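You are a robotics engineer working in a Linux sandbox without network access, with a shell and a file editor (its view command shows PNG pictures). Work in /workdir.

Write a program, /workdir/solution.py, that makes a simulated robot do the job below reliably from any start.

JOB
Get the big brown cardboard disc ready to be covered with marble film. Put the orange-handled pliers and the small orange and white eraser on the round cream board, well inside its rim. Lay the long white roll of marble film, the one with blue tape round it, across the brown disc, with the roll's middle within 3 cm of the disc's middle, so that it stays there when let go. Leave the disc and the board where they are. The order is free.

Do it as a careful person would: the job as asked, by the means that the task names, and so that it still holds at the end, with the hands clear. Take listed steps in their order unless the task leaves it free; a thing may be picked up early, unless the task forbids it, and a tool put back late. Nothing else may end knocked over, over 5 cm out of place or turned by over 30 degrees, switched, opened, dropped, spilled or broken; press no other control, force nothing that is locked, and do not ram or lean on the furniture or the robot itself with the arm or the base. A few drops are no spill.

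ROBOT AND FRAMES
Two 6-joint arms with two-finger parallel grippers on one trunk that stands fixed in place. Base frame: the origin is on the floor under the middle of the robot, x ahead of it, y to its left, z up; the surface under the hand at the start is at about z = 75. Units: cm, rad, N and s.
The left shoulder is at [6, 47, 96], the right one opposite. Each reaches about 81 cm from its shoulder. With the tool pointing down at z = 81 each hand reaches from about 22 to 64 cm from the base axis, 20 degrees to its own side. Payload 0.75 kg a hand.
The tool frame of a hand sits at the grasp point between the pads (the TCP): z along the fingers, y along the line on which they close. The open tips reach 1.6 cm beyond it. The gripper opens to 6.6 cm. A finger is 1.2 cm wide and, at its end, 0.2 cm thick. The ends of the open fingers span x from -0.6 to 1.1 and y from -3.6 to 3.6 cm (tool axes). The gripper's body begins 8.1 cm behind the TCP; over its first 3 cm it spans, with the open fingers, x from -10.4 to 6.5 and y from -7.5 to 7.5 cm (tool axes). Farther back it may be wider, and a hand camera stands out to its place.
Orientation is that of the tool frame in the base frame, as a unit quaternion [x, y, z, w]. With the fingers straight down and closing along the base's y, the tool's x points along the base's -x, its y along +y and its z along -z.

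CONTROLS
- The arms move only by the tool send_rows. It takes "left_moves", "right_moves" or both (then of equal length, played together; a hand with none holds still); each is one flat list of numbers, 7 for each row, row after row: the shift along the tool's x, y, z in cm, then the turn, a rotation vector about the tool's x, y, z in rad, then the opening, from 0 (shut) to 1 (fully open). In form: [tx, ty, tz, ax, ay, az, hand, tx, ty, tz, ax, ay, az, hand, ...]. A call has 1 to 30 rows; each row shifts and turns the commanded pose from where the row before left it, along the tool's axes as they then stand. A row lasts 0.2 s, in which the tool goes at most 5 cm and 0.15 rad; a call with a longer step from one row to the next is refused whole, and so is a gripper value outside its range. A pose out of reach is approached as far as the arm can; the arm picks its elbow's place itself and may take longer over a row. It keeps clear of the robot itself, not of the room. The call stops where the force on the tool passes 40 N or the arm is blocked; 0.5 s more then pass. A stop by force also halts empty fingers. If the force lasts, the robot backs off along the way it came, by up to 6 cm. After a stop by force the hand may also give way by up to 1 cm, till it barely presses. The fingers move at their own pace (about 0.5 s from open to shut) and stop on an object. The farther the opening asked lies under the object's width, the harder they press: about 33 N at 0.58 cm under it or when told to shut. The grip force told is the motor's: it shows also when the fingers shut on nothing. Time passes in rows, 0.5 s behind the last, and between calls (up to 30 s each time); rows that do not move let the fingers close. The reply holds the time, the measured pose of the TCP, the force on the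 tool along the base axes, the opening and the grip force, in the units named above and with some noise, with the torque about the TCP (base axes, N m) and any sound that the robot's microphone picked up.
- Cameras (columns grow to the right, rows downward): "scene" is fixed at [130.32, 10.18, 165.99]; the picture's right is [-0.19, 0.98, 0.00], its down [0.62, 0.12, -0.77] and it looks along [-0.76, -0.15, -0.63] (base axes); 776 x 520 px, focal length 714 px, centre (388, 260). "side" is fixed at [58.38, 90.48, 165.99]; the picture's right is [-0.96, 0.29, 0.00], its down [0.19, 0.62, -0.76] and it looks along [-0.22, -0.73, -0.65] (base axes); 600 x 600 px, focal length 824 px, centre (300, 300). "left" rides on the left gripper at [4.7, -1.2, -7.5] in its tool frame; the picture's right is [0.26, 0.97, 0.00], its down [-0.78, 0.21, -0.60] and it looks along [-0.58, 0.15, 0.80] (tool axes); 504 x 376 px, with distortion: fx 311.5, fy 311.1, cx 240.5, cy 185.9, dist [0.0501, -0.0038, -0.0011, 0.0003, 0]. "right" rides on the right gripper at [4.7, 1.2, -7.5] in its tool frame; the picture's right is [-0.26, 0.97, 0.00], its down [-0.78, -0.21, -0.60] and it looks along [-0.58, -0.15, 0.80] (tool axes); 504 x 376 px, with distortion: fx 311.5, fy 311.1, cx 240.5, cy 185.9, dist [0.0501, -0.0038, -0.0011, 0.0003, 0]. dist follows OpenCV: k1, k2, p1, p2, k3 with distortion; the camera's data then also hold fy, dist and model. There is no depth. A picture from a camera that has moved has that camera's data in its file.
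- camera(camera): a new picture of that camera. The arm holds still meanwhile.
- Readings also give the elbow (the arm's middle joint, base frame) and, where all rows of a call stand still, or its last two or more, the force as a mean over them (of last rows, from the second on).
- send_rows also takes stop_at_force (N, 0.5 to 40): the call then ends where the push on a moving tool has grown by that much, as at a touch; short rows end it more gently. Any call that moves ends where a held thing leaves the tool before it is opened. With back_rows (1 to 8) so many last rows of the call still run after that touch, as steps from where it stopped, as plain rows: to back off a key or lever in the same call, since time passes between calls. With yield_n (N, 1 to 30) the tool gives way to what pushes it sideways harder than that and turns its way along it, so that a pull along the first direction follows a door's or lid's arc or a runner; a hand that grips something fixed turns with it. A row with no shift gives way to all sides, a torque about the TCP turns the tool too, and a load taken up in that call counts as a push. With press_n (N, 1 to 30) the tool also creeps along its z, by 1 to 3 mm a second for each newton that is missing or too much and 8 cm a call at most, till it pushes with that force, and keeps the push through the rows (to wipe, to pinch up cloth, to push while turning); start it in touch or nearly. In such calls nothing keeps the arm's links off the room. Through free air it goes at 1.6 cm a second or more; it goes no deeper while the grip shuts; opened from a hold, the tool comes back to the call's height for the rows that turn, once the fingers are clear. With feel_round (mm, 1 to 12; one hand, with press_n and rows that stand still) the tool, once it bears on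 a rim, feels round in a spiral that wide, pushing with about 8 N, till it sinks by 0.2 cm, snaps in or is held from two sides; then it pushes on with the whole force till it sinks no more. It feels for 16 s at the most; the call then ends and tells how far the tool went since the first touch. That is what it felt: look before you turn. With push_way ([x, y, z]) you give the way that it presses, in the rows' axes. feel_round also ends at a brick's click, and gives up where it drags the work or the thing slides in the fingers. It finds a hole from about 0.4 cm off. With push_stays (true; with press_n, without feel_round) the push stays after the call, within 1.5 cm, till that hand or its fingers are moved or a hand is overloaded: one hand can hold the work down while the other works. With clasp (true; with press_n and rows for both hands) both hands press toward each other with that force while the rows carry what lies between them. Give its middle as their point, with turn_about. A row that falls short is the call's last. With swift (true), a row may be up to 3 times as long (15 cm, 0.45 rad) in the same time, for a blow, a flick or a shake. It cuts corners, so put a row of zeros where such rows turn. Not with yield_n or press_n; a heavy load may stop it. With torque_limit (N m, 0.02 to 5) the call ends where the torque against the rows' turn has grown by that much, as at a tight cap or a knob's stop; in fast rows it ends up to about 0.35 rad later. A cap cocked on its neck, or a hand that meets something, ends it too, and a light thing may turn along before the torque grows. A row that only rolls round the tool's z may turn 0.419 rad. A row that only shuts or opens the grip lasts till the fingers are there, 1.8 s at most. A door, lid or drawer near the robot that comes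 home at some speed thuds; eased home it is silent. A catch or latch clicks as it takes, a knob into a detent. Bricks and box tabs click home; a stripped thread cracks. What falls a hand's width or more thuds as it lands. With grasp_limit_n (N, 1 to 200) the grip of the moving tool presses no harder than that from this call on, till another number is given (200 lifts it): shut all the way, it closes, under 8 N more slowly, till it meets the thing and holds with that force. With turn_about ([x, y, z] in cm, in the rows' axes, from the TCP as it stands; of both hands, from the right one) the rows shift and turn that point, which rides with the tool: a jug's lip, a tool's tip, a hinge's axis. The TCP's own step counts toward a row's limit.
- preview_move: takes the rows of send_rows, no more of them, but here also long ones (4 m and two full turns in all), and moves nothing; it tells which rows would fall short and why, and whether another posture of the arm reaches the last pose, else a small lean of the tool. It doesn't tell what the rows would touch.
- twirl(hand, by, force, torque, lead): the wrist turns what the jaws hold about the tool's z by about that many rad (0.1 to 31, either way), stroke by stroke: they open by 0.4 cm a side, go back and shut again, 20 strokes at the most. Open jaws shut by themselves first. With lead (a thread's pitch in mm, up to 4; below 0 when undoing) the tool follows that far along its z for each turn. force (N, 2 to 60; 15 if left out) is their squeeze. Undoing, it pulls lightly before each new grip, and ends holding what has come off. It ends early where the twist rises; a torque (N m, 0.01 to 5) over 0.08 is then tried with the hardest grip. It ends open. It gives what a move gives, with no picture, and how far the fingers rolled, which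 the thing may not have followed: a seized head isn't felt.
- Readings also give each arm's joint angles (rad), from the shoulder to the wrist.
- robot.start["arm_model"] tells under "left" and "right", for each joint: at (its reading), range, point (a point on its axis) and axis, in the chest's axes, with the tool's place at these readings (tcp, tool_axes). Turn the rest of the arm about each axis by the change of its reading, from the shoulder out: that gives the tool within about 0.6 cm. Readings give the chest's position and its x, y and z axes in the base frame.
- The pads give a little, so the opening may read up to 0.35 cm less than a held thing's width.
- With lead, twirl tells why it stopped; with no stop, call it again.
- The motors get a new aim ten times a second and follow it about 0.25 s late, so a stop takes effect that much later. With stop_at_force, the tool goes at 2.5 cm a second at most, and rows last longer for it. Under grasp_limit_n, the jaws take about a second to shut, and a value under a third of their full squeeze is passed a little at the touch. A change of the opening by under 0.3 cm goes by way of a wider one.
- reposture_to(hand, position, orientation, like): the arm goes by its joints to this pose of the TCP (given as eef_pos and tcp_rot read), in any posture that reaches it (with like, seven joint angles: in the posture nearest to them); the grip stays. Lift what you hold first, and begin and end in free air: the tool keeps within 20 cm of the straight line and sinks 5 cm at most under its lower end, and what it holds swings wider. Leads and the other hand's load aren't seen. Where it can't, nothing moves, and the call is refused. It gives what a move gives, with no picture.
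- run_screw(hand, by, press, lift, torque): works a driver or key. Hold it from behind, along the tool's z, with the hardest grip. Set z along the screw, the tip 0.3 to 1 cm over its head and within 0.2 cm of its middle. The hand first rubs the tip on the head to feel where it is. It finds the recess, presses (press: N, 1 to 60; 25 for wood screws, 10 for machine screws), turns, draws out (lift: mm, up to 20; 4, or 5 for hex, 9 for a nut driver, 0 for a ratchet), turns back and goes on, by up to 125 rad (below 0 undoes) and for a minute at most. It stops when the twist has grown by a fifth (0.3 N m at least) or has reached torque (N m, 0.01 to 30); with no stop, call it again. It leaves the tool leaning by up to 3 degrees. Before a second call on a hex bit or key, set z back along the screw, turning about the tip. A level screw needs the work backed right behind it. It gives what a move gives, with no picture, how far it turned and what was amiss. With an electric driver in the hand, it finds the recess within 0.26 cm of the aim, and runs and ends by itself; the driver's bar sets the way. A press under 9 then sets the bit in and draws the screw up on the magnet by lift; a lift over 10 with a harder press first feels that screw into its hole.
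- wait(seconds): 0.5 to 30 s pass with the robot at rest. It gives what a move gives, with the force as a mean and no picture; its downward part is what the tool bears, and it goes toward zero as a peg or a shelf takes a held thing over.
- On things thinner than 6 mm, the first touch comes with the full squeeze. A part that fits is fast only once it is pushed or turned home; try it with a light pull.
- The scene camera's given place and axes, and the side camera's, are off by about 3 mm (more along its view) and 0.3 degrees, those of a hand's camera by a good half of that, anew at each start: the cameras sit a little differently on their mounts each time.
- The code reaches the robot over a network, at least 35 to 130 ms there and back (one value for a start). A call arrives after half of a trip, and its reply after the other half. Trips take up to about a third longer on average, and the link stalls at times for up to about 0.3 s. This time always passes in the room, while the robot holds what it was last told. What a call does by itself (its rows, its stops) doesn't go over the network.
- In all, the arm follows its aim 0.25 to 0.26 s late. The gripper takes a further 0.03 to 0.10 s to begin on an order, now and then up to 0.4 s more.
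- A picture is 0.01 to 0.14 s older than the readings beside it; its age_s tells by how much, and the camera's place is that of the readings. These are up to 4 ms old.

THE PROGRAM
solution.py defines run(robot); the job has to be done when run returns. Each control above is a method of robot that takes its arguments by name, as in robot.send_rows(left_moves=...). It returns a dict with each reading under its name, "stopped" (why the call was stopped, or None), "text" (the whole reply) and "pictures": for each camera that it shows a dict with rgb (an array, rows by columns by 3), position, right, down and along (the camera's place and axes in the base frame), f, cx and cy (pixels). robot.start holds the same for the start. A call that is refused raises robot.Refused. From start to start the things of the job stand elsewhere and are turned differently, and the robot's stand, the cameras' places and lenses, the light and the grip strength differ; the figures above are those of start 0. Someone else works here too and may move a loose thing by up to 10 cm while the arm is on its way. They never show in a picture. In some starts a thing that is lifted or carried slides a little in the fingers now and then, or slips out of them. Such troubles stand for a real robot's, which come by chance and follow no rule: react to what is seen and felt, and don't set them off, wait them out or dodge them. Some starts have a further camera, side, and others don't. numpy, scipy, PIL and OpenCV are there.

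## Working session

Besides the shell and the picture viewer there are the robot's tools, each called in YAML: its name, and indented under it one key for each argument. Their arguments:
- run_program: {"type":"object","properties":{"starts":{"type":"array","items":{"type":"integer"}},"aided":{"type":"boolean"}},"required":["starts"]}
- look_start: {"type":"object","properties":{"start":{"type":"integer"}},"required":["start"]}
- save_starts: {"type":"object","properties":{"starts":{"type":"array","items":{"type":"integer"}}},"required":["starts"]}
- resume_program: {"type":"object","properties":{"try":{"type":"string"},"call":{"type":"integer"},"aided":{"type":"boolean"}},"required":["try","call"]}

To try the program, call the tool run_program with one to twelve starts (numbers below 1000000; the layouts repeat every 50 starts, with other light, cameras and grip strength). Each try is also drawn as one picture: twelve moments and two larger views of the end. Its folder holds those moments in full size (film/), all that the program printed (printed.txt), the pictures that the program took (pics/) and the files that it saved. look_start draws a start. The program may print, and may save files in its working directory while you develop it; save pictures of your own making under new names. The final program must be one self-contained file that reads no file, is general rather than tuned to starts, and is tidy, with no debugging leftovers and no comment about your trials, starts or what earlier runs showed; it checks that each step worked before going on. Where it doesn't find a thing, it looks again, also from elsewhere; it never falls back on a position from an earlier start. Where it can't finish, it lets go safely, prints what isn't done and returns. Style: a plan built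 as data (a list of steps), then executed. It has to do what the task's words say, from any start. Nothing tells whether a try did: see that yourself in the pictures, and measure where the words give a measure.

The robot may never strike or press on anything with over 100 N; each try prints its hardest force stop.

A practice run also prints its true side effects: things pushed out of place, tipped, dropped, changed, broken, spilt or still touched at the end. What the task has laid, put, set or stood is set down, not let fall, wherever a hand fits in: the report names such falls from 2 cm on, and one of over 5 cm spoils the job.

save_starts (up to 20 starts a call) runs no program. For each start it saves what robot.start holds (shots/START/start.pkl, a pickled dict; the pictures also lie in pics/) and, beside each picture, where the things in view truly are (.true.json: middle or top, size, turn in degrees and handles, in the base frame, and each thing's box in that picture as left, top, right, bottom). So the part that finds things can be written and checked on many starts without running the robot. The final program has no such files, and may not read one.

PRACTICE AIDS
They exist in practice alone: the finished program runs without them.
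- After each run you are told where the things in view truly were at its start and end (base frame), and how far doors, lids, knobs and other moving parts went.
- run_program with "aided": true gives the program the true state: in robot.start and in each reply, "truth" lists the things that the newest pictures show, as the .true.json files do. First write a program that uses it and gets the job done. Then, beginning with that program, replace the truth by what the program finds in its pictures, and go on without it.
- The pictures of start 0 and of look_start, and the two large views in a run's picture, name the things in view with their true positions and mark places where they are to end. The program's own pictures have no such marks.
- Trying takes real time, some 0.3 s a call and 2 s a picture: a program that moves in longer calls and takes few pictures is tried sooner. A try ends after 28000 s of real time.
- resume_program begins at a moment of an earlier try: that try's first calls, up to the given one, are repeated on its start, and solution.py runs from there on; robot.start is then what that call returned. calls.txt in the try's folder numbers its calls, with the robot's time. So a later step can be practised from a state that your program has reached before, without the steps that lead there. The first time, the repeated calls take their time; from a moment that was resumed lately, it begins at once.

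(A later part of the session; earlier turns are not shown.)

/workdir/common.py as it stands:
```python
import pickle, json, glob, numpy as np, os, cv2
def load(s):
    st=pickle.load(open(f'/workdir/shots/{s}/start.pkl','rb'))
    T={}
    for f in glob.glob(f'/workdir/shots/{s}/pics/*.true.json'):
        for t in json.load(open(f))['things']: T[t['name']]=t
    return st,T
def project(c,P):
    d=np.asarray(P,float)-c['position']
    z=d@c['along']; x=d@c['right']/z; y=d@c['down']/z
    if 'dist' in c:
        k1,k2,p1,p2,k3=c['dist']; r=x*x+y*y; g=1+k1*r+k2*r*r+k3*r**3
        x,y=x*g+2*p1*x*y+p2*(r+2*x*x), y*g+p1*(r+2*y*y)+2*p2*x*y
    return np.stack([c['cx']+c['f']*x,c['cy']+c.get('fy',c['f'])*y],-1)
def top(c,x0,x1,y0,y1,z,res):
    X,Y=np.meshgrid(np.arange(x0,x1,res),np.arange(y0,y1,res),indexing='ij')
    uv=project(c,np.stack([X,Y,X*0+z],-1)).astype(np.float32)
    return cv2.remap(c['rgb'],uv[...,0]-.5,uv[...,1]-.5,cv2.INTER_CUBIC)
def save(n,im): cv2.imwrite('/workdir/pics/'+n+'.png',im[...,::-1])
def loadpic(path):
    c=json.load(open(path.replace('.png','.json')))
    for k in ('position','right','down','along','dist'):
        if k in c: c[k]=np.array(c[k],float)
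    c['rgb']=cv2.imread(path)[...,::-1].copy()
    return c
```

View /workdir/pics/stuckp.png

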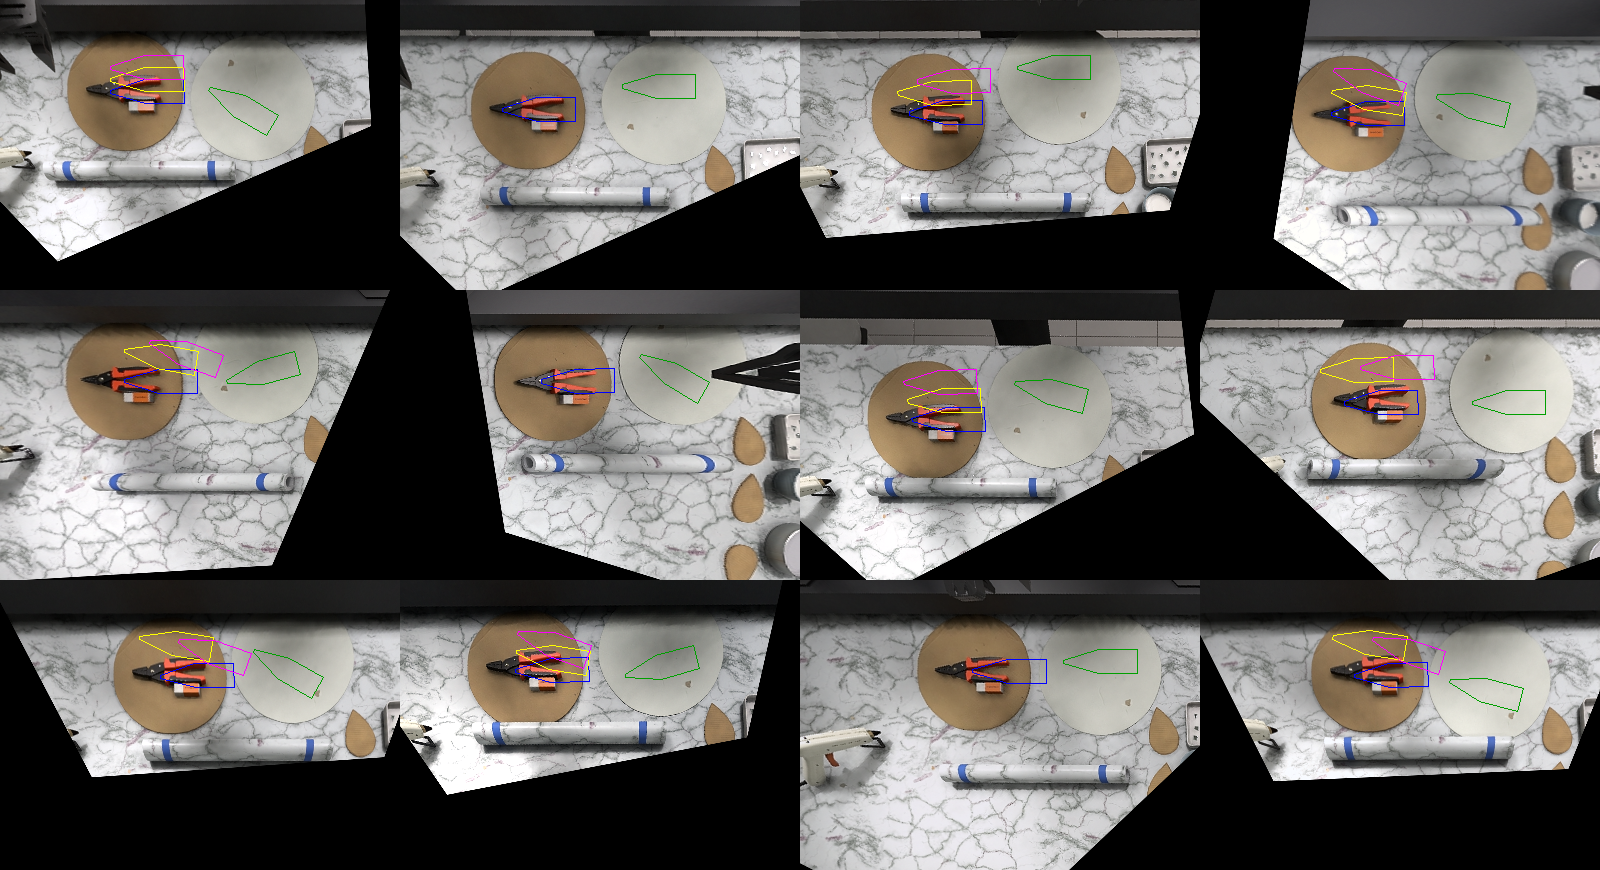

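```bash
cd /workdir && timeout 570 python3 t_plan.py 0 20
```

```text
 0 | pR l10 t20 h3.7 | pL l 0 t4 h2.7 d2.8 | eR l25 t20 h2.7 | eL l 0 t7 h2.7 d4.6 | fR l29 b t6 h2.7 d0.0 15s
 1 | pR l18 t30 h3.7 d4.2 | eR l10 t0 h2.7 | eLf l18 t45 h3.7 d4.6 | fR l20 b a-18 t0 h2.7 | fR l29 t2 h2.7 d0.0 13s
 2 | pR l25 t20 h3.7 | pL l 0 t5 h2.7 d3.5 | eR l18 t15 h3.7 d3.9 | fR l10 a-18 t10 h2.7 | fR l20 t8 h2.7 d0.0 16s
 3 | pR l25 t40 h3.7 | pLf l10 t5 h2.7 d4.2 | eLf l25 t31 h3.7 d4.6 | fR l29 b t2 h2.7 d0.0 13s
 4 | pR l25 t0 h3.7 d4.2 | eR l25 t15 h2.7 d3.9 | fR l20 b a-18 t0 h2.7 | fR l29 t14 h2.7 d0.0 11s
 5 | pR l25 t0 h3.7 d4.2 | eR l25 t15 h2.7 d4.6 | fR l29 b t14 h2.7 d0.0 8s
 6 | pR l25 t30 h3.7 d3.5 | eLf l18 t46 h3.7 d4.6 | fLf l29 b t10 h2.7 d0.0 8s
 7 | pR l25 t20 h3.7 | pL l 0 t4 h2.7 d2.8 | eLf l25 t1 h2.7 d4.6 | fLf l29 b t18 h2.7 d0.0 13s
 8 | pLf l25 t14 h3.7 d2.8 | eLf l18 t2 h2.7 d4.6 | fLf l29 b a13 t10 h2.7 | fLf l29 b t20 h2.7 d0.0 14s
 9 | pR l25 t0 h3.7 | pL l 0 t45 h2.7 d2.8 | eLf l25 t45 h3.7 d4.6 | fR l29 t14 h2.7 d0.0 14s
10 | pR l18 t31 h3.7 d4.2 | eR l10 t20 h2.7 | eL l 0 t10 h3.7 d3.9 | fR l20 b a-18 t0 h2.7 | fR l20 t6 h2.7 d0.0 11s
11 | pLf l25 t1 h3.7 d2.8 | eLf l25 t27 h2.7 d4.6 | fLf l20 b a13 t10 h2.7 | fLf l29 b t12 h2.7 d0.0 10s
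12 | pR l25 t0 h3.7 | pLf l 0 t30 h2.7 d4.2 | eR l18 t15 h2.7 d4.6 | fR l20 t18 h2.7 d0.0 13s
13 | pR l25 t1 h3.7 d4.2 | eR l25 t16 h2.7 d4.6 | fR l20 a-8 t10 h2.7 | fR l29 t8 h3.7 d0.0 11s
14 | pR l25 t1 h3.7 d3.5 | eR l18 t20 h2.7 | eL l 0 t6 h2.7 d4.6 | fLf l29 b t14 h2.7 d0.0 10s
15 | pLf l25 t15 h3.7 d2.8 | eLf l18 t15 h2.7 d4.6 | fR l29 b t18 h2.7 d0.0 10s
16 | pR l25 t0 h3.7 d4.2 | eR l25 t14 h2.7 d4.6 | fR l20 b a-18 t0 h2.7 | fR l20 b t14 h2.7 d0.0 11s
17 | pR l18 t14 h3.7 d2.8 | eR l25 t13 h2.7 d4.6 | fR l20 b a-13 t10 h2.7 | fR l20 t8 h2.7 d0.0 10s
18 | pR l10 t0 h3.7 | pL l 0 t0 h2.7 d2.8 | eR l18 t0 h2.7 | eLf l 0 t0 h2.7 d4.6 | fR l29 b a-18 t10 h2.7 | fR l29 b t20 h2.7 d0.0 17s
19 | pR l18 t0 h3.7 | pLf l10 t0 h2.7 d2.8 | eR l25 t20 h2.7 | eLf l 0 t4 h2.7 d4.6 | fR l29 b t10 h2.7 d0.0 12s
```

resume_program:
  try: "013_start83"
  call: 30

```text
start 83: the program ran to its end; ended at 311 s after 207 calls; force stops 0; side effects: none; picture: runs/016_start83/film.png
truly, at the start (base frame, cm): eraser middle [35.3, -15.5, 75.9], turned -90.0 degrees; cream board top [24.9, 13.4, 75.2], turned 5.0 degrees; pliers middle [30.1, -20.0, 76.0], turned -90.0 degrees; taped marble film roll middle [48.2, -8.3, 77.1], turned -90.0 degrees; brown cardboard disc top [31.0, -20.0, 75.3], turned -90.0 degrees; cream board disc middle [27.0, 13.5, 75.1], turned 5.0 degrees; pliers handle middle [32.5, -17.9, 76.0], turned to -0.0 degrees (shut 0.0, open 22.0); cardboard disc middle [31.0, -20.0, 75.2], turned -90.0 degrees; plain cardboard petal middle [45.4, 27.5, 75.1], turned -76.0 degrees; mirror piece middle [42.0, 35.9, 75.5], turned -1.0 degrees; mirror piece middle [44.9, 36.2, 75.5], turned 34.0 degrees; glue gun stand middle [49.3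, -44.3, 76.6], turned to -0.0 degrees (shut 0.0, open 135.0); mirror piece middle [42.3, 38.0, 75.5], turned -7.0 degrees; plain cardboard petal middle [59.4, 27.8, 75.1], turned -98.0 degrees; mirror piece middle [40.6, 40.0, 75.5], turned -44.0 degrees; mirror piece middle [44.2, 39.3, 75.5], turned 46.0 degrees
truly, at the end (base frame, cm): eraser middle [24.2, 10.7, 75.7], turned -75.0 degrees; cream board top [24.8, 15.4, 75.2], turned 5.0 degrees; pliers middle [28.2, 17.5, 75.9], turned -74.0 degrees; taped marble film roll middle [31.5, -19.1, 77.4], turned -92.0 degrees; brown cardboard disc top [31.2, -19.8, 75.3], turned -90.0 degrees; cream board disc middle [26.9, 15.6, 75.1], turned 5.0 degrees; pliers handle middle [30.0, 20.1, 75.8], turned to 0.0 degrees (shut 0.0, open 22.0); cardboard disc middle [31.2, -19.8, 75.2], turned -90.0 degrees
truly, parts that move: pliers handle turns from 0 (shut) to 22 (open) degrees: -0 at the start, -0 to -0 on the way, 0 at the end; glue gun stand turns from 0 (shut) to 135 (open) degrees: -0 at the start, -0 to -0 on the way, -0 at the end; glue gun trigger turns from 0 (shut) to 16 (open) degrees: -0 at the start, -0 to -0 on the way, -0 at the end
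pliers onto the cream board: right hand, from (30.4, -13.4) at 88 deg to (29.9, 11.5) at 60 deg
Looking again, because the right arm was stopped: stopped in row 15 (right hand): the held thing left the tool; the commanded pose is now the measured one.
pliers onto the cream board: left hand, from (28.4, -9.4) at 79 deg to (28.9, 16.7) at 105 deg
eraser onto the cream board: right hand, from (35.2, -13.8) at 90 deg to (23.5, 12.1) at 105 deg
film roll onto the brown disc: right hand, from (47.8, -8.0) at 90 deg to (30.5, -19.3) at 84 deg
Looking again, because the right arm was stopped: stopped in row 5 (right hand): the held thing left the tool; the commanded pose is now the measured one.
film roll onto the brown disc: right hand, from (49.1, -8.4) at 90 deg to (30.7, -19.3) at 88 deg
All steps are done.
```

run_program:
  starts: [88,83,50,51,52,53,54,55]

```text
start 88: the program ran to its end; ended at 205 s after 145 calls; force stops 0; side effects: none; picture: runs/017_start88/film.png
truly, at the start (base frame, cm): eraser middle [35.3, -15.5, 75.9], turned -90.0 degrees; cream board top [29.0, 16.0, 75.2], turned -90.0 degrees; pliers middle [30.1, -20.0, 76.0], turned -90.0 degrees; taped marble film roll middle [57.5, -9.4, 77.1], turned -90.0 degrees; brown cardboard disc top [31.0, -20.0, 75.3], turned -90.0 degrees; pliers handle middle [32.5, -17.9, 76.0], turned to -0.0 degrees (shut 0.0, open 22.0); cardboard disc middle [31.0, -20.0, 75.2], turned -90.0 degrees; cream board disc middle [28.9, 13.9, 75.1], turned -90.0 degrees; plain cardboard petal middle [45.4, 27.5, 75.1], turned -76.0 degrees; glue gun stand middle [49.3, -44.3, 76.6], turned to -0.0 degrees (shut 0.0, open 135.0); mirror piece middle [42.0, 35.9, 75.5], turned -1.0 degrees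; mirror piece middle [44.9, 36.2, 75.5], turned 34.0 degrees; mirror piece middle [42.3, 38.0, 75.5], turned -7.0 degrees; mirror piece middle [40.6, 40.0, 75.5], turned -44.0 degrees; glue gun middle [53.1, -50.4, 77.8], turned 124.0 degrees; mirror piece middle [44.2, 39.3, 75.5], turned 46.0 degrees
truly, at the end (base frame, cm): eraser middle [31.9, 11.1, 75.7], turned -92.0 degrees; cream board top [29.0, 16.0, 75.2], turned -90.0 degrees; pliers middle [24.5, 12.1, 75.9], turned -78.0 degrees; taped marble film roll middle [30.9, -19.7, 77.4], turned -94.0 degrees; brown cardboard disc top [30.9, -19.7, 75.3], turned -90.0 degrees; pliers handle middle [26.5, 14.5, 75.8], turned to 0.0 degrees (shut 0.0, open 22.0); cardboard disc middle [30.9, -19.7, 75.2], turned -90.0 degrees; cream board disc middle [28.9, 13.9, 75.1], turned -90.0 degrees
truly, parts that move: pliers handle turns from 0 (shut) to 22 (open) degrees: -0 at the start, -0 to -0 on the way, 0 at the end; glue gun stand turns from 0 (shut) to 135 (open) degrees: -0 at the start, -0 to -0 on the way, -0 at the end; glue gun trigger turns from 0 (shut) to 16 (open) degrees: -0 at the start, -0 to -0 on the way, -0 at the end
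pliers onto the cream board: right hand, from (31.0, -19.6) at 91 deg to (26.1, 12.8) at 105 deg
eraser onto the cream board: right hand, from (35.4, -13.5) at 89 deg to (32.7, 12.1) at 90 deg
film roll onto the brown disc: right hand, from (57.8, -8.6) at 90 deg to (31.2, -18.7) at 84 deg
All steps are done.

start 83: the program ran to its end; ended at 225 s after 165 calls; force stops 0; side effects: none; picture: runs/017_start83/film.png
truly, at the start (base frame, cm): eraser middle [35.3, -15.5, 75.9], turned -90.0 degrees; cream board top [24.9, 13.4, 75.2], turned 5.0 degrees; pliers middle [30.1, -20.0, 76.0], turned -90.0 degrees; taped marble film roll middle [48.2, -8.3, 77.1], turned -90.0 degrees; brown cardboard disc top [31.0, -20.0, 75.3], turned -90.0 degrees; cream board disc middle [27.0, 13.5, 75.1], turned 5.0 degrees; pliers handle middle [32.5, -17.9, 76.0], turned to -0.0 degrees (shut 0.0, open 22.0); cardboard disc middle [31.0, -20.0, 75.2], turned -90.0 degrees; plain cardboard petal middle [45.4, 27.5, 75.1], turned -76.0 degrees; mirror piece middle [42.0, 35.9, 75.5], turned -1.0 degrees; mirror piece middle [44.9, 36.2, 75.5], turned 34.0 degrees; glue gun stand middle [49.3, -44.3, 76.6], turned to -0.0 degrees (shut 0.0, open 135.0); mirror piece middle [42.3, 38.0, 75.5], turned -7.0 degrees; plain cardboard petal middle [59.4, 27.8, 75.1], turned -98.0 degrees; mirror piece middle [40.6, 40.0, 75.5], turned -44.0 degrees; mirror piece middle [44.2, 39.3, 75.5], turned 46.0 degrees
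truly, at the end (base frame, cm): eraser middle [24.9, 8.5, 75.7], turned -60.0 degrees; cream board top [24.9, 13.4, 75.2], turned 5.0 degrees; pliers middle [27.7, 14.9, 75.9], turned -73.0 degrees; taped marble film roll middle [30.4, -19.7, 77.4], turned -103.0 degrees; brown cardboard disc top [31.0, -20.0, 75.3], turned -90.0 degrees; cream board disc middle [27.0, 13.5, 75.1], turned 5.0 degrees; pliers handle middle [29.5, 17.5, 75.8], turned to 0.0 degrees (shut 0.0, open 22.0); cardboard disc middle [31.0, -20.0, 75.2], turned -90.0 degrees
truly, parts that move: pliers handle turns from 0 (shut) to 22 (open) degrees: -0 at the start, -0 to -0 on the way, 0 at the end; glue gun stand turns from 0 (shut) to 135 (open) degrees: -0 at the start, -0 to -0 on the way, -0 at the end; glue gun trigger turns from 0 (shut) to 16 (open) degrees: -0 at the start, -0 to -0 on the way, -0 at the end
pliers onto the cream board: right hand, from (30.5, -20.0) at 90 deg to (29.8, 11.4) at 60 deg
Looking again, because the right arm was stopped: stopped in row 19 (right hand): the held thing left the tool; the commanded pose is now the measured one.
pliers onto the cream board: left hand, from (27.2, -8.5) at 76 deg to (29.1, 14.8) at 105 deg
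eraser onto the cream board: right hand, from (34.9, -14.0) at 92 deg to (23.7, 10.1) at 120 deg
film roll onto the brown disc: right hand, from (47.8, -8.0) at 90 deg to (30.5, -19.4) at 76 deg
All steps are done.

start 50: the program ran to its end; ended at 308 s after 238 calls; force stops 0; side effects: none; picture: runs/017_start50/film.png
truly, at the start (base frame, cm): eraser middle [40.3, -10.5, 75.9], turned -90.0 degrees; cream board top [31.3, 17.2, 75.2], turned 89.0 degrees; pliers middle [35.1, -15.0, 76.0], turned -90.0 degrees; taped marble film roll middle [60.0, -10.9, 77.1], turned -90.0 degrees; brown cardboard disc top [36.0, -15.0, 75.3], turned -90.0 degrees; cream board disc middle [31.4, 19.3, 75.1], turned 89.0 degrees; pliers handle middle [37.5, -12.9, 76.0], turned to -0.0 degrees (shut 0.0, open 22.0); cardboard disc middle [36.0, -15.0, 75.2], turned -90.0 degrees; glue gun stand middle [54.3, -39.3, 76.6], turned to -0.0 degrees (shut 0.0, open 135.0); plain cardboard petal middle [50.4, 32.5, 75.1], turned -76.0 degrees; loaded glue stick middle [60.3, -48.7, 86.8], turned 124.0 degrees; glue gun middle [58.1, -45.4, 77.8], turned 124.0 degrees; glue gun trigger middle [58.9, -46.6, 79.4], turned to -0.0 degrees (shut 0.0, open 16.0); mirror piece middle [47.0, 40.9, 75.5], turned -1.0 degrees; mirror piece middle [49.9, 41.2, 75.5], turned 34.0 degrees; mirror piece middle [47.3, 43.0, 75.5], turned -7.0 degrees
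truly, at the end (base frame, cm): eraser middle [35.4, 16.9, 75.7], turned -103.0 degrees; cream board top [31.3, 17.2, 75.2], turned 89.0 degrees; pliers middle [28.5, 20.1, 75.9], turned -102.0 degrees; taped marble film roll middle [36.5, -14.9, 77.4], turned -95.0 degrees; brown cardboard disc top [36.0, -15.0, 75.3], turned -90.0 degrees; pliers handle middle [31.3, 21.5, 75.8], turned to 0.0 degrees (shut 0.0, open 22.0); cream board disc middle [31.4, 19.3, 75.1], turned 89.0 degrees; cardboard disc middle [36.0, -15.0, 75.2], turned -90.0 degrees
truly, parts that move: pliers handle turns from 0 (shut) to 22 (open) degrees: -0 at the start, -0 to -0 on the way, 0 at the end; glue gun stand turns from 0 (shut) to 135 (open) degrees: -0 at the start, -0 to -0 on the way, -0 at the end; glue gun trigger turns from 0 (shut) to 16 (open) degrees: -0 at the start, -0 to -0 on the way, -0 at the end
pliers onto the cream board: right hand, from (35.5, -14.6) at 91 deg to (32.8, 3.4) at 91 deg
pliers onto the cream board: left hand, from (32.9, 3.1) at 91 deg to (28.2, 20.6) at 75 deg
eraser onto the cream board: right hand, from (39.8, -8.9) at 91 deg to (34.9, 9.1) at 71 deg
eraser onto the cream board: left hand, from (35.1, 8.8) at 69 deg to (35.3, 18.2) at 75 deg
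film roll onto the brown disc: right hand, from (59.8, -10.4) at 90 deg to (35.6, -14.4) at 84 deg
All steps are done.

start 51: the program ran to its end; ended at 323 s after 238 calls; force stops 0; side effects: none; picture: runs/017_start51/film.png
truly, at the start (base frame, cm): eraser middle [35.3, -15.5, 75.9], turned -90.0 degrees; cream board top [28.2, 14.0, 75.2], turned -168.0 degrees; pliers middle [30.1, -20.0, 76.0], turned -90.0 degrees; taped marble film roll middle [61.9, -3.4, 77.1], turned -90.0 degrees; brown cardboard disc top [31.0, -20.0, 75.3], turned -90.0 degrees; pliers handle middle [32.5, -17.9, 76.0], turned to -0.0 degrees (shut 0.0, open 22.0); cardboard disc middle [31.0, -20.0, 75.2], turned -90.0 degrees; cream board disc middle [26.1, 13.6, 75.1], turned -168.0 degrees; glue gun stand middle [49.3, -44.3, 76.6], turned to -0.0 degrees (shut 0.0, open 135.0); loaded glue stick middle [55.3, -53.7, 86.8], turned 124.0 degrees; glue gun middle [53.1, -50.4, 77.8], turned 124.0 degrees; glue gun trigger middle [53.9, -51.6, 79.4], turned to -0.0 degrees (shut 0.0, open 16.0); plain cardboard petal middle [45.4, 27.5, 75.1], turned -76.0 degrees
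truly, at the end (base frame, cm): eraser middle [24.0, 15.2, 75.7], turned -121.0 degrees; cream board top [28.2, 14.0, 75.2], turned -168.0 degrees; pliers middle [28.8, 11.7, 75.9], turned -119.0 degrees; taped marble film roll middle [31.6, -20.0, 77.4], turned -97.0 degrees; brown cardboard disc top [30.9, -20.0, 75.3], turned -90.0 degrees; cream board disc middle [26.1, 13.6, 75.1], turned -168.0 degrees; cardboard disc middle [30.9, -19.9, 75.2], turned -90.0 degrees; pliers handle middle [31.9, 12.3, 75.8], turned to 0.0 degrees (shut 0.0, open 22.0)
truly, parts that move: pliers handle turns from 0 (shut) to 22 (open) degrees: -0 at the start, -0 to -0 on the way, 0 at the end; glue gun stand turns from 0 (shut) to 135 (open) degrees: -0 at the start, -0 to -0 on the way, -0 at the end; glue gun trigger turns from 0 (shut) to 16 (open) degrees: -0 at the start, -0 to -0 on the way, -0 at the end; glue gun switch slides from 0 (shut) to 9 (open) mm: -0 at the start, -0 to -0 on the way, -0 at the end
pliers onto the cream board: right hand, from (31.5, -19.3) at 91 deg to (30.2, 11.8) at 60 deg
eraser onto the cream board: right hand, from (35.8, -13.3) at 92 deg to (40.7, -1.3) at 92 deg
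eraser onto the cream board: left hand, from (41.0, -2.2) at 95 deg to (24.8, 16.9) at 60 deg
film roll onto the brown disc: right hand, from (62.0, -2.7) at 90 deg to (51.6, -6.6) at 90 deg
film roll onto the brown disc: right hand, from (52.6, -6.5) at 88 deg to (31.5, -18.6) at 84 deg
All steps are done.

start 52: the program ran to its end; ended at 362 s after 269 calls; force stops 0; side effects: none; picture: runs/017_start52/film.png
truly, at the start (base frame, cm): eraser middle [35.3, -15.5, 75.9], turned -90.0 degrees; cream board top [27.1, 15.5, 75.2], turned -88.0 degrees; pliers middle [30.1, -20.0, 76.0], turned -90.0 degrees; taped marble film roll middle [58.0, -4.5, 77.1], turned -90.0 degrees; brown cardboard disc top [31.0, -20.0, 75.3], turned -90.0 degrees; cream board disc middle [27.1, 13.4, 75.1], turned -88.0 degrees; pliers handle middle [32.5, -17.9, 76.0], turned to -0.0 degrees (shut 0.0, open 22.0); cardboard disc middle [31.0, -20.0, 75.2], turned -90.0 degrees; plain cardboard petal middle [45.4, 27.5, 75.1], turned -76.0 degrees; glue gun stand middle [49.3, -44.3, 76.6], turned to -0.0 degrees (shut 0.0, open 135.0); mirror piece middle [42.0, 35.9, 75.5], turned -1.0 degrees; mirror piece middle [44.9, 36.2, 75.5], turned 34.0 degrees; mirror piece middle [47.2, 35.9, 75.5], turned 29.0 degrees; plain cardboard petal middle [59.4, 27.8, 75.1], turned -98.0 degrees; mirror piece middle [42.3, 38.0, 75.5], turned -7.0 degrees; glue gun middle [53.1, -50.4, 77.8], turned 124.0 degrees
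truly, at the end (base frame, cm): eraser middle [23.9, 16.5, 75.7], turned -135.0 degrees; cream board top [27.1, 15.5, 75.2], turned -88.0 degrees; pliers middle [29.0, 12.3, 75.9], turned -121.0 degrees; taped marble film roll middle [31.3, -19.5, 77.4], turned -91.0 degrees; brown cardboard disc top [31.0, -19.9, 75.3], turned -90.0 degrees; cream board disc middle [27.2, 13.4, 75.1], turned -88.0 degrees; cardboard disc middle [31.0, -19.9, 75.2], turned -90.0 degrees; pliers handle middle [32.2, 12.8, 75.8], turned to 0.0 degrees (shut 0.0, open 22.0)
truly, parts that move: pliers handle turns from 0 (shut) to 22 (open) degrees: -0 at the start, -0 to -0 on the way, 0 at the end; glue gun stand turns from 0 (shut) to 135 (open) degrees: -0 at the start, -0 to -0 on the way, -0 at the end; glue gun trigger turns from 0 (shut) to 16 (open) degrees: -0 at the start, -0 to -0 on the way, -0 at the end
pliers onto the cream board: right hand, from (31.0, -20.2) at 91 deg to (30.5, 11.2) at 60 deg
eraser onto the cream board: right hand, from (35.3, -14.2) at 92 deg to (39.1, -2.2) at 92 deg
eraser onto the cream board: left hand, from (38.8, -1.7) at 91 deg to (24.4, 17.3) at 45 deg
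film roll onto the brown disc: right hand, from (58.0, -4.3) at 90 deg to (51.2, -9.5) at 90 deg
film roll onto the brown disc: right hand, from (50.6, -9.5) at 91 deg to (31.2, -19.5) at 88 deg
Looking again, because the right arm was stopped: stopped in row 13 (right hand): the held thing left the tool; the commanded pose is now the measured one.
film roll onto the brown disc: right hand, from (42.0, -14.3) at 90 deg to (31.0, -19.8) at 88 deg
All steps are done.

start 53: the program ran to its end; ended at 252 s after 179 calls; force stops 0; side effects: none; picture: runs/017_start53/film.png
truly, at the start (base frame, cm): eraser middle [35.3, -10.5, 75.9], turned -90.0 degrees; cream board top [24.8, 17.8, 75.2], turned 93.0 degrees; pliers middle [30.1, -15.0, 76.0], turned -90.0 degrees; taped marble film roll middle [54.8, -8.2, 77.1], turned -90.0 degrees; brown cardboard disc top [31.0, -15.0, 75.3], turned -90.0 degrees; cream board disc middle [24.8, 19.9, 75.1], turned 93.0 degrees; pliers handle middle [32.5, -12.9, 76.0], turned to -0.0 degrees (shut 0.0, open 22.0); cardboard disc middle [31.0, -15.0, 75.2], turned -90.0 degrees; plain cardboard petal middle [45.4, 32.5, 75.1], turned -76.0 degrees; mirror piece middle [42.0, 40.9, 75.5], turned -1.0 degrees; mirror piece middle [44.9, 41.2, 75.5], turned 34.0 degrees; mirror piece middle [47.2, 40.9, 75.5], turned 29.0 degrees; glue gun stand middle [49.3, -39.3, 76.6], turned to -0.0 degrees (shut 0.0, open 135.0); mirror piece middle [42.3, 43.0, 75.5], turned -7.0 degrees; mirror piece middle [47.1, 43.0, 75.5], turned 82.0 degrees; plain cardboard petal middle [59.4, 32.8, 75.1], turned -98.0 degrees
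truly, at the end (base frame, cm): eraser middle [23.0, 24.1, 75.7], turned -135.0 degrees; cream board top [24.8, 17.8, 75.2], turned 93.0 degrees; pliers middle [26.7, 18.2, 75.9], turned -135.0 degrees; taped marble film roll middle [31.7, -14.6, 77.4], turned -94.0 degrees; brown cardboard disc top [31.1, -15.0, 75.3], turned -90.0 degrees; cream board disc middle [24.7, 19.8, 75.1], turned 93.0 degrees; pliers handle middle [29.8, 17.9, 75.8], turned to 0.0 degrees (shut 0.0, open 22.0); cardboard disc middle [31.1, -14.9, 75.2], turned -90.0 degrees
truly, parts that move: pliers handle turns from 0 (shut) to 22 (open) degrees: -0 at the start, -0 to -0 on the way, 0 at the end; glue gun stand turns from 0 (shut) to 135 (open) degrees: -0 at the start, -0 to -0 on the way, -0 at the end; glue gun trigger turns from 0 (shut) to 16 (open) degrees: -0 at the start, -0 to -0 on the way, -0 at the end
pliers onto the cream board: right hand, from (31.4, -14.7) at 91 deg to (32.9, 9.3) at 91 deg
pliers onto the cream board: left hand, from (33.2, 8.7) at 95 deg to (28.3, 17.9) at 45 deg
eraser onto the cream board: left hand, from (35.7, -8.8) at 90 deg to (24.8, 25.0) at 45 deg
film roll onto the brown disc: right hand, from (55.2, -7.6) at 90 deg to (31.6, -14.1) at 88 deg
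All steps are done.

start 54: the program ran to its end; ended at 306 s after 224 calls; force stops 0; side effects: none; picture: runs/017_start54/film.png
truly, at the start (base frame, cm): eraser middle [35.3, -15.5, 75.9], turned -90.0 degrees; cream board top [32.7, 9.2, 75.2], turned 88.0 degrees; pliers middle [30.1, -20.0, 76.0], turned -90.0 degrees; taped marble film roll middle [62.8, -10.5, 77.1], turned -90.0 degrees; brown cardboard disc top [31.0, -20.0, 75.3], turned -90.0 degrees; cream board disc middle [32.9, 11.3, 75.1], turned 88.0 degrees; pliers handle middle [32.5, -17.9, 76.0], turned to -0.0 degrees (shut 0.0, open 22.0); cardboard disc middle [31.0, -20.0, 75.2], turned -90.0 degrees; plain cardboard petal middle [45.4, 27.5, 75.1], turned -76.0 degrees; glue gun stand middle [49.3, -44.3, 76.6], turned to -0.0 degrees (shut 0.0, open 135.0); mirror piece middle [42.0, 35.9, 75.5], turned -1.0 degrees; mirror piece middle [44.9, 36.2, 75.5], turned 34.0 degrees; mirror piece middle [47.2, 35.9, 75.5], turned 29.0 degrees; mirror piece middle [42.3, 38.0, 75.5], turned -7.0 degrees; plain cardboard petal middle [59.4, 27.8, 75.1], turned -98.0 degrees; glue gun middle [53.1, -50.4, 77.8], turned 124.0 degrees
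truly, at the end (base frame, cm): eraser middle [36.7, 7.5, 75.7], turned -103.0 degrees; cream board top [32.7, 9.2, 75.2], turned 88.0 degrees; pliers middle [28.8, 8.9, 75.9], turned -89.0 degrees; taped marble film roll middle [32.0, -19.9, 77.4], turned -107.0 degrees; brown cardboard disc top [31.3, -19.7, 75.3], turned -90.0 degrees; cardboard disc middle [31.3, -19.7, 75.2], turned -90.0 degrees; pliers handle middle [31.2, 11.0, 75.8], turned to 0.0 degrees (shut 0.0, open 22.0); cream board disc middle [32.9, 11.3, 75.1], turned 88.0 degrees
truly, parts that move: pliers handle turns from 0 (shut) to 22 (open) degrees: -0 at the start, -0 to -0 on the way, 0 at the end; glue gun stand turns from 0 (shut) to 135 (open) degrees: -0 at the start, -0 to -0 on the way, -0 at the end; glue gun trigger turns from 0 (shut) to 16 (open) degrees: -0 at the start, -0 to -0 on the way, -0 at the end
pliers onto the cream board: right hand, from (30.4, -21.1) at 91 deg to (28.5, 9.1) at 90 deg
eraser onto the cream board: right hand, from (34.6, -15.2) at 89 deg to (36.2, 8.6) at 75 deg
film roll onto the brown disc: right hand, from (62.3, -11.1) at 91 deg to (50.6, -12.7) at 81 deg
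film roll onto the brown disc: right hand, from (51.9, -12.7) at 79 deg to (30.5, -20.7) at 72 deg
Looking again, because the right arm was stopped: stopped in row 11 (right hand): the held thing left the tool; the commanded pose is now the measured one.
film roll onto the brown disc: right hand, from (51.6, -14.6) at 78 deg to (30.6, -20.7) at 76 deg
All steps are done.

start 55: the program ran to its end; ended at 198 s after 145 calls; force stops 0; side effects: none; picture: runs/017_start55/film.png
truly, at the start (base frame, cm): eraser middle [40.3, -15.5, 75.9], turned -90.0 degrees; cream board top [34.0, 16.0, 75.2], turned -90.0 degrees; pliers middle [35.1, -20.0, 76.0], turned -90.0 degrees; taped marble film roll middle [57.1, -11.4, 77.1], turned -90.0 degrees; brown cardboard disc top [36.0, -20.0, 75.3], turned -90.0 degrees; cream board disc middle [33.9, 13.9, 75.1], turned -90.0 degrees; pliers handle middle [37.5, -17.9, 76.0], turned to -0.0 degrees (shut 0.0, open 22.0); cardboard disc middle [36.0, -20.0, 75.2], turned -90.0 degrees; plain cardboard petal middle [50.3, 27.5, 75.1], turned -76.0 degrees; mirror piece middle [47.0, 35.9, 75.5], turned -1.0 degrees; mirror piece middle [47.3, 38.0, 75.5], turned -7.0 degrees; glue gun stand middle [54.3, -44.2, 76.6], turned to -0.0 degrees (shut 0.0, open 135.0); mirror piece middle [52.2, 35.9, 75.5], turned 29.0 degrees; mirror piece middle [45.6, 40.1, 75.5], turned -44.0 degrees; mirror piece middle [49.2, 39.3, 75.5], turned 46.0 degrees; mirror piece middle [46.5, 42.0, 75.5], turned -26.0 degrees
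truly, at the end (base frame, cm): eraser middle [36.1, 8.7, 75.7], turned -103.0 degrees; cream board top [34.0, 16.0, 75.2], turned -90.0 degrees; pliers middle [28.8, 12.4, 75.9], turned -91.0 degrees; taped marble film roll middle [37.4, -19.5, 77.4], turned -106.0 degrees; brown cardboard disc top [36.1, -19.8, 75.3], turned -90.0 degrees; pliers handle middle [31.3, 14.3, 75.8], turned to 0.0 degrees (shut 0.0, open 22.0); cream board disc middle [33.9, 13.9, 75.1], turned -90.0 degrees; cardboard disc middle [36.1, -19.8, 75.2], turned -90.0 degrees
truly, parts that move: pliers handle turns from 0 (shut) to 22 (open) degrees: -0 at the start, -0 to -0 on the way, 0 at the end; glue gun stand turns from 0 (shut) to 135 (open) degrees: -0 at the start, -0 to -0 on the way, -0 at the end; glue gun switch slides from 0 (shut) to 9 (open) mm: -0 at the start, -0 to -0 on the way, -0 at the end; glue gun trigger turns from 0 (shut) to 16 (open) degrees: -0 at the start, -0 to -0 on the way, -0 at the end
pliers onto the cream board: right hand, from (35.8, -20.6) at 91 deg to (29.6, 12.2) at 90 deg
eraser onto the cream board: right hand, from (40.1, -14.8) at 90 deg to (36.3, 9.8) at 75 deg
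film roll onto the brown disc: right hand, from (56.9, -11.8) at 90 deg to (36.0, -20.1) at 76 deg
All steps are done.
```

```bash
cd /workdir && ls runs/016_start83 && grep -E "^(##|survey|plan|  touch|  gap|  carried)" runs/016_start83/log.txt | cut -c1-260 | head -70
```

```text
calls.txt
film
film.png
hazard1.png
hazard3.png
log.txt
pics
printed.txt
solution.py
survey pliers (30.4, -13.4) at 88 deg m0.95 | eraser (34.9, -14.1) at 91 deg m0.94 | film ro (47.8, -8.0) at 90 deg m0.83 | brown d (30.5, -19.2) at -1 deg m0.91 | cream b (26.5, 13.9) at -1 deg m0.91
plan right along -0.2 flip 0 lean 25 bank 0 lift 3.7 (30.4, -13.4) at 88 deg (26.1, -1.0) at 74 deg (29.9, 11.5) at 60 deg
## pliers onto the cream board: right hand, from (30.4, -13.4) at 88 deg to (29.9, 11.5) at 60 deg
  gap 6.6 -> 6.53 0.1 F [2.4 6.9 1.8]
  gap 6.6 -> 6.53 0.1 F [1.9 1.6 6. ]
  touch 0.56
  gap 0.0 -> 5.9 22.6 F [ 5.9  7.4 -1.8]
  gap 0.0 -> 5.9 22.1 F [ 6.3  6.6 -2.4]
## Looking again, because the right arm was stopped: stopped in row 15 (right hand): the held thing left the tool; the commanded pose is now the measured one.
survey pliers (28.4, -9.4) at 79 deg m0.94 | eraser (35.2, -13.9) at 90 deg m0.97 | film ro (47.8, -8.0) at 90 deg m0.82 | brown d (30.5, -19.4) at -0 deg m0.92 | cream b (26.2, 15.8) at 1 deg m0.93
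plan left along -0.2 flip 180 lean 25 bank 0 lift 2.7 (28.4, -9.4) at 79 deg (28.6, 3.6) at 92 deg (28.9, 16.7) at 105 deg
## pliers onto the cream board: left hand, from (28.4, -9.4) at 79 deg to (28.9, 16.7) at 105 deg
  gap 6.6 -> 6.6 0.0 F [0.  1.1 0.5]
  gap 6.6 -> 6.6 0.0 F [ 1.8 -2.3  5.2]
  touch 0.39
  gap 0.0 -> 5.92 22.2 F [-0.1  0.9 -0.1]
  gap 0.0 -> 5.92 22.3 F [ 0.4 -0.6 -5. ]
  carried err [ 0.11 -0.01  0.3 ] [ 10.1  -9.1 -12.1] 5.92
  touch -0.05
  gap 7.32 -> 6.58 0.2 F [ 7.8 -8.5 -7.1]
survey pliers (28.8, 17.8) at 106 deg m0.98 | eraser (35.2, -13.8) at 90 deg m0.97 | film ro (47.8, -8.0) at 90 deg m0.83 | brown d (30.5, -19.4) at -0 deg m0.92 | cream b (26.2, 15.8) at -0 deg m0.92
plan right along 0.0 flip 0 lean 25 bank 0 lift 2.7 (35.2, -13.8) at 90 deg (29.3, -0.9) at 97 deg (23.5, 12.1) at 105 deg
## eraser onto the cream board: right hand, from (35.2, -13.8) at 90 deg to (23.5, 12.1) at 105 deg
  gap 6.6 -> 6.59 0.1 F [1.8 5.6 3.4]
  gap 4.6 -> 4.6 0.0 F [ 0.8 -0.5  4.3]
  touch -0.2
  gap 0.0 -> 2.09 22.7 F [1.6 1.9 0.5]
  gap 0.0 -> 2.09 23.0 F [ 0.4  2.2 -0.4]
  carried err [ 0.11 -0.15 -0.3 ] [ -8.2 -20.8   3.1] 2.09
  touch 0.15
  gap 3.49 -> 3.52 0.1 F [ 8.5 19.2 -5.3]
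survey pliers (29.0, 17.9) at 106 deg m0.98 | eraser (23.7, 12.1) at 105 deg m0.99 | film ro (47.8, -8.0) at 90 deg m0.82 | brown d (30.5, -19.3) at -0 deg m0.93 | cream b (26.5, 15.8) at 0 deg m0.92
plan right along 0.0 flip 0 lean 20 bank 0 lift 2.7 (47.8, -8.0) at 90 deg (39.1, -13.6) at 87 deg (30.5, -19.3) at 84 deg
## film roll onto the brown disc: right hand, from (47.8, -8.0) at 90 deg to (30.5, -19.3) at 84 deg
  gap 6.6 -> 6.61 0.0 F [0.6 8.  2.5]
  gap 6.6 -> 6.61 0.2 F [-10.4  -8.1   4.5]
  touch 0.15
  gap 3.45 -> 4.13 22.4 F [ 2.9  2.4 -1.3]
  gap 3.45 -> 4.13 23.2 F [ 3.2  2.  -0.9]
## Looking again, because the right arm was stopped: stopped in row 5 (right hand): the held thing left the tool; the commanded pose is now the measured one.
survey pliers (29.0, 17.9) at 107 deg m0.98 | eraser (23.7, 12.2) at 105 deg m0.99 | film ro (49.1, -8.4) at 90 deg m0.83 | brown d (30.7, -19.3) at -0 deg m0.90 | cream b (26.3, 15.9) at 3 deg m0.90
plan right along 0.0 flip 0 lean 20 bank 0 lift 2.7 (49.1, -8.4) at 90 deg (39.9, -13.8) at 89 deg (30.7, -19.3) at 88 deg
## film roll onto the brown disc: right hand, from (49.1, -8.4) at 90 deg to (30.7, -19.3) at 88 deg
  gap 6.6 -> 6.62 0.0 F [ 2.4  7.4 -0.6]
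  gap 6.6 -> 6.62 0.1 F [3.3 2.7 4.4]
  touch 0.13
  gap 3.45 -> 4.03 22.2 F [ 6.6  5.  -2.1]
  gap 3.45 -> 4.03 22.4 F [ 6.8  6.6 -2. ]
  carried err [0.05 0.17 0.35] [ 11.2   7.7 -10.3] 4.03
  touch -0.42
  gap 5.33 -> 5.28 0.1 F [ 2.1  3.  -7.4]
survey pliers (29.0, 17.9) at 106 deg m0.97 | eraser (23.7, 12.1) at 104 deg m0.98 | film ro (31.0, -19.1) at 88 deg m0.81 | brown d (30.9, -19.1) at -0 deg m0.91 | cream b (26.4, 15.9) at 0 deg m0.93
survey pliers (29.0, 17.9) at 107 deg m0.97 | eraser (23.7, 12.2) at 105 deg m0.99 | film ro (30.9, -19.1) at 88 deg m0.81 | brown d (30.9, -19.1) at -0 deg m0.91 | cream b (26.5, 15.9) at 0 deg m0.94
## All steps are done.
```

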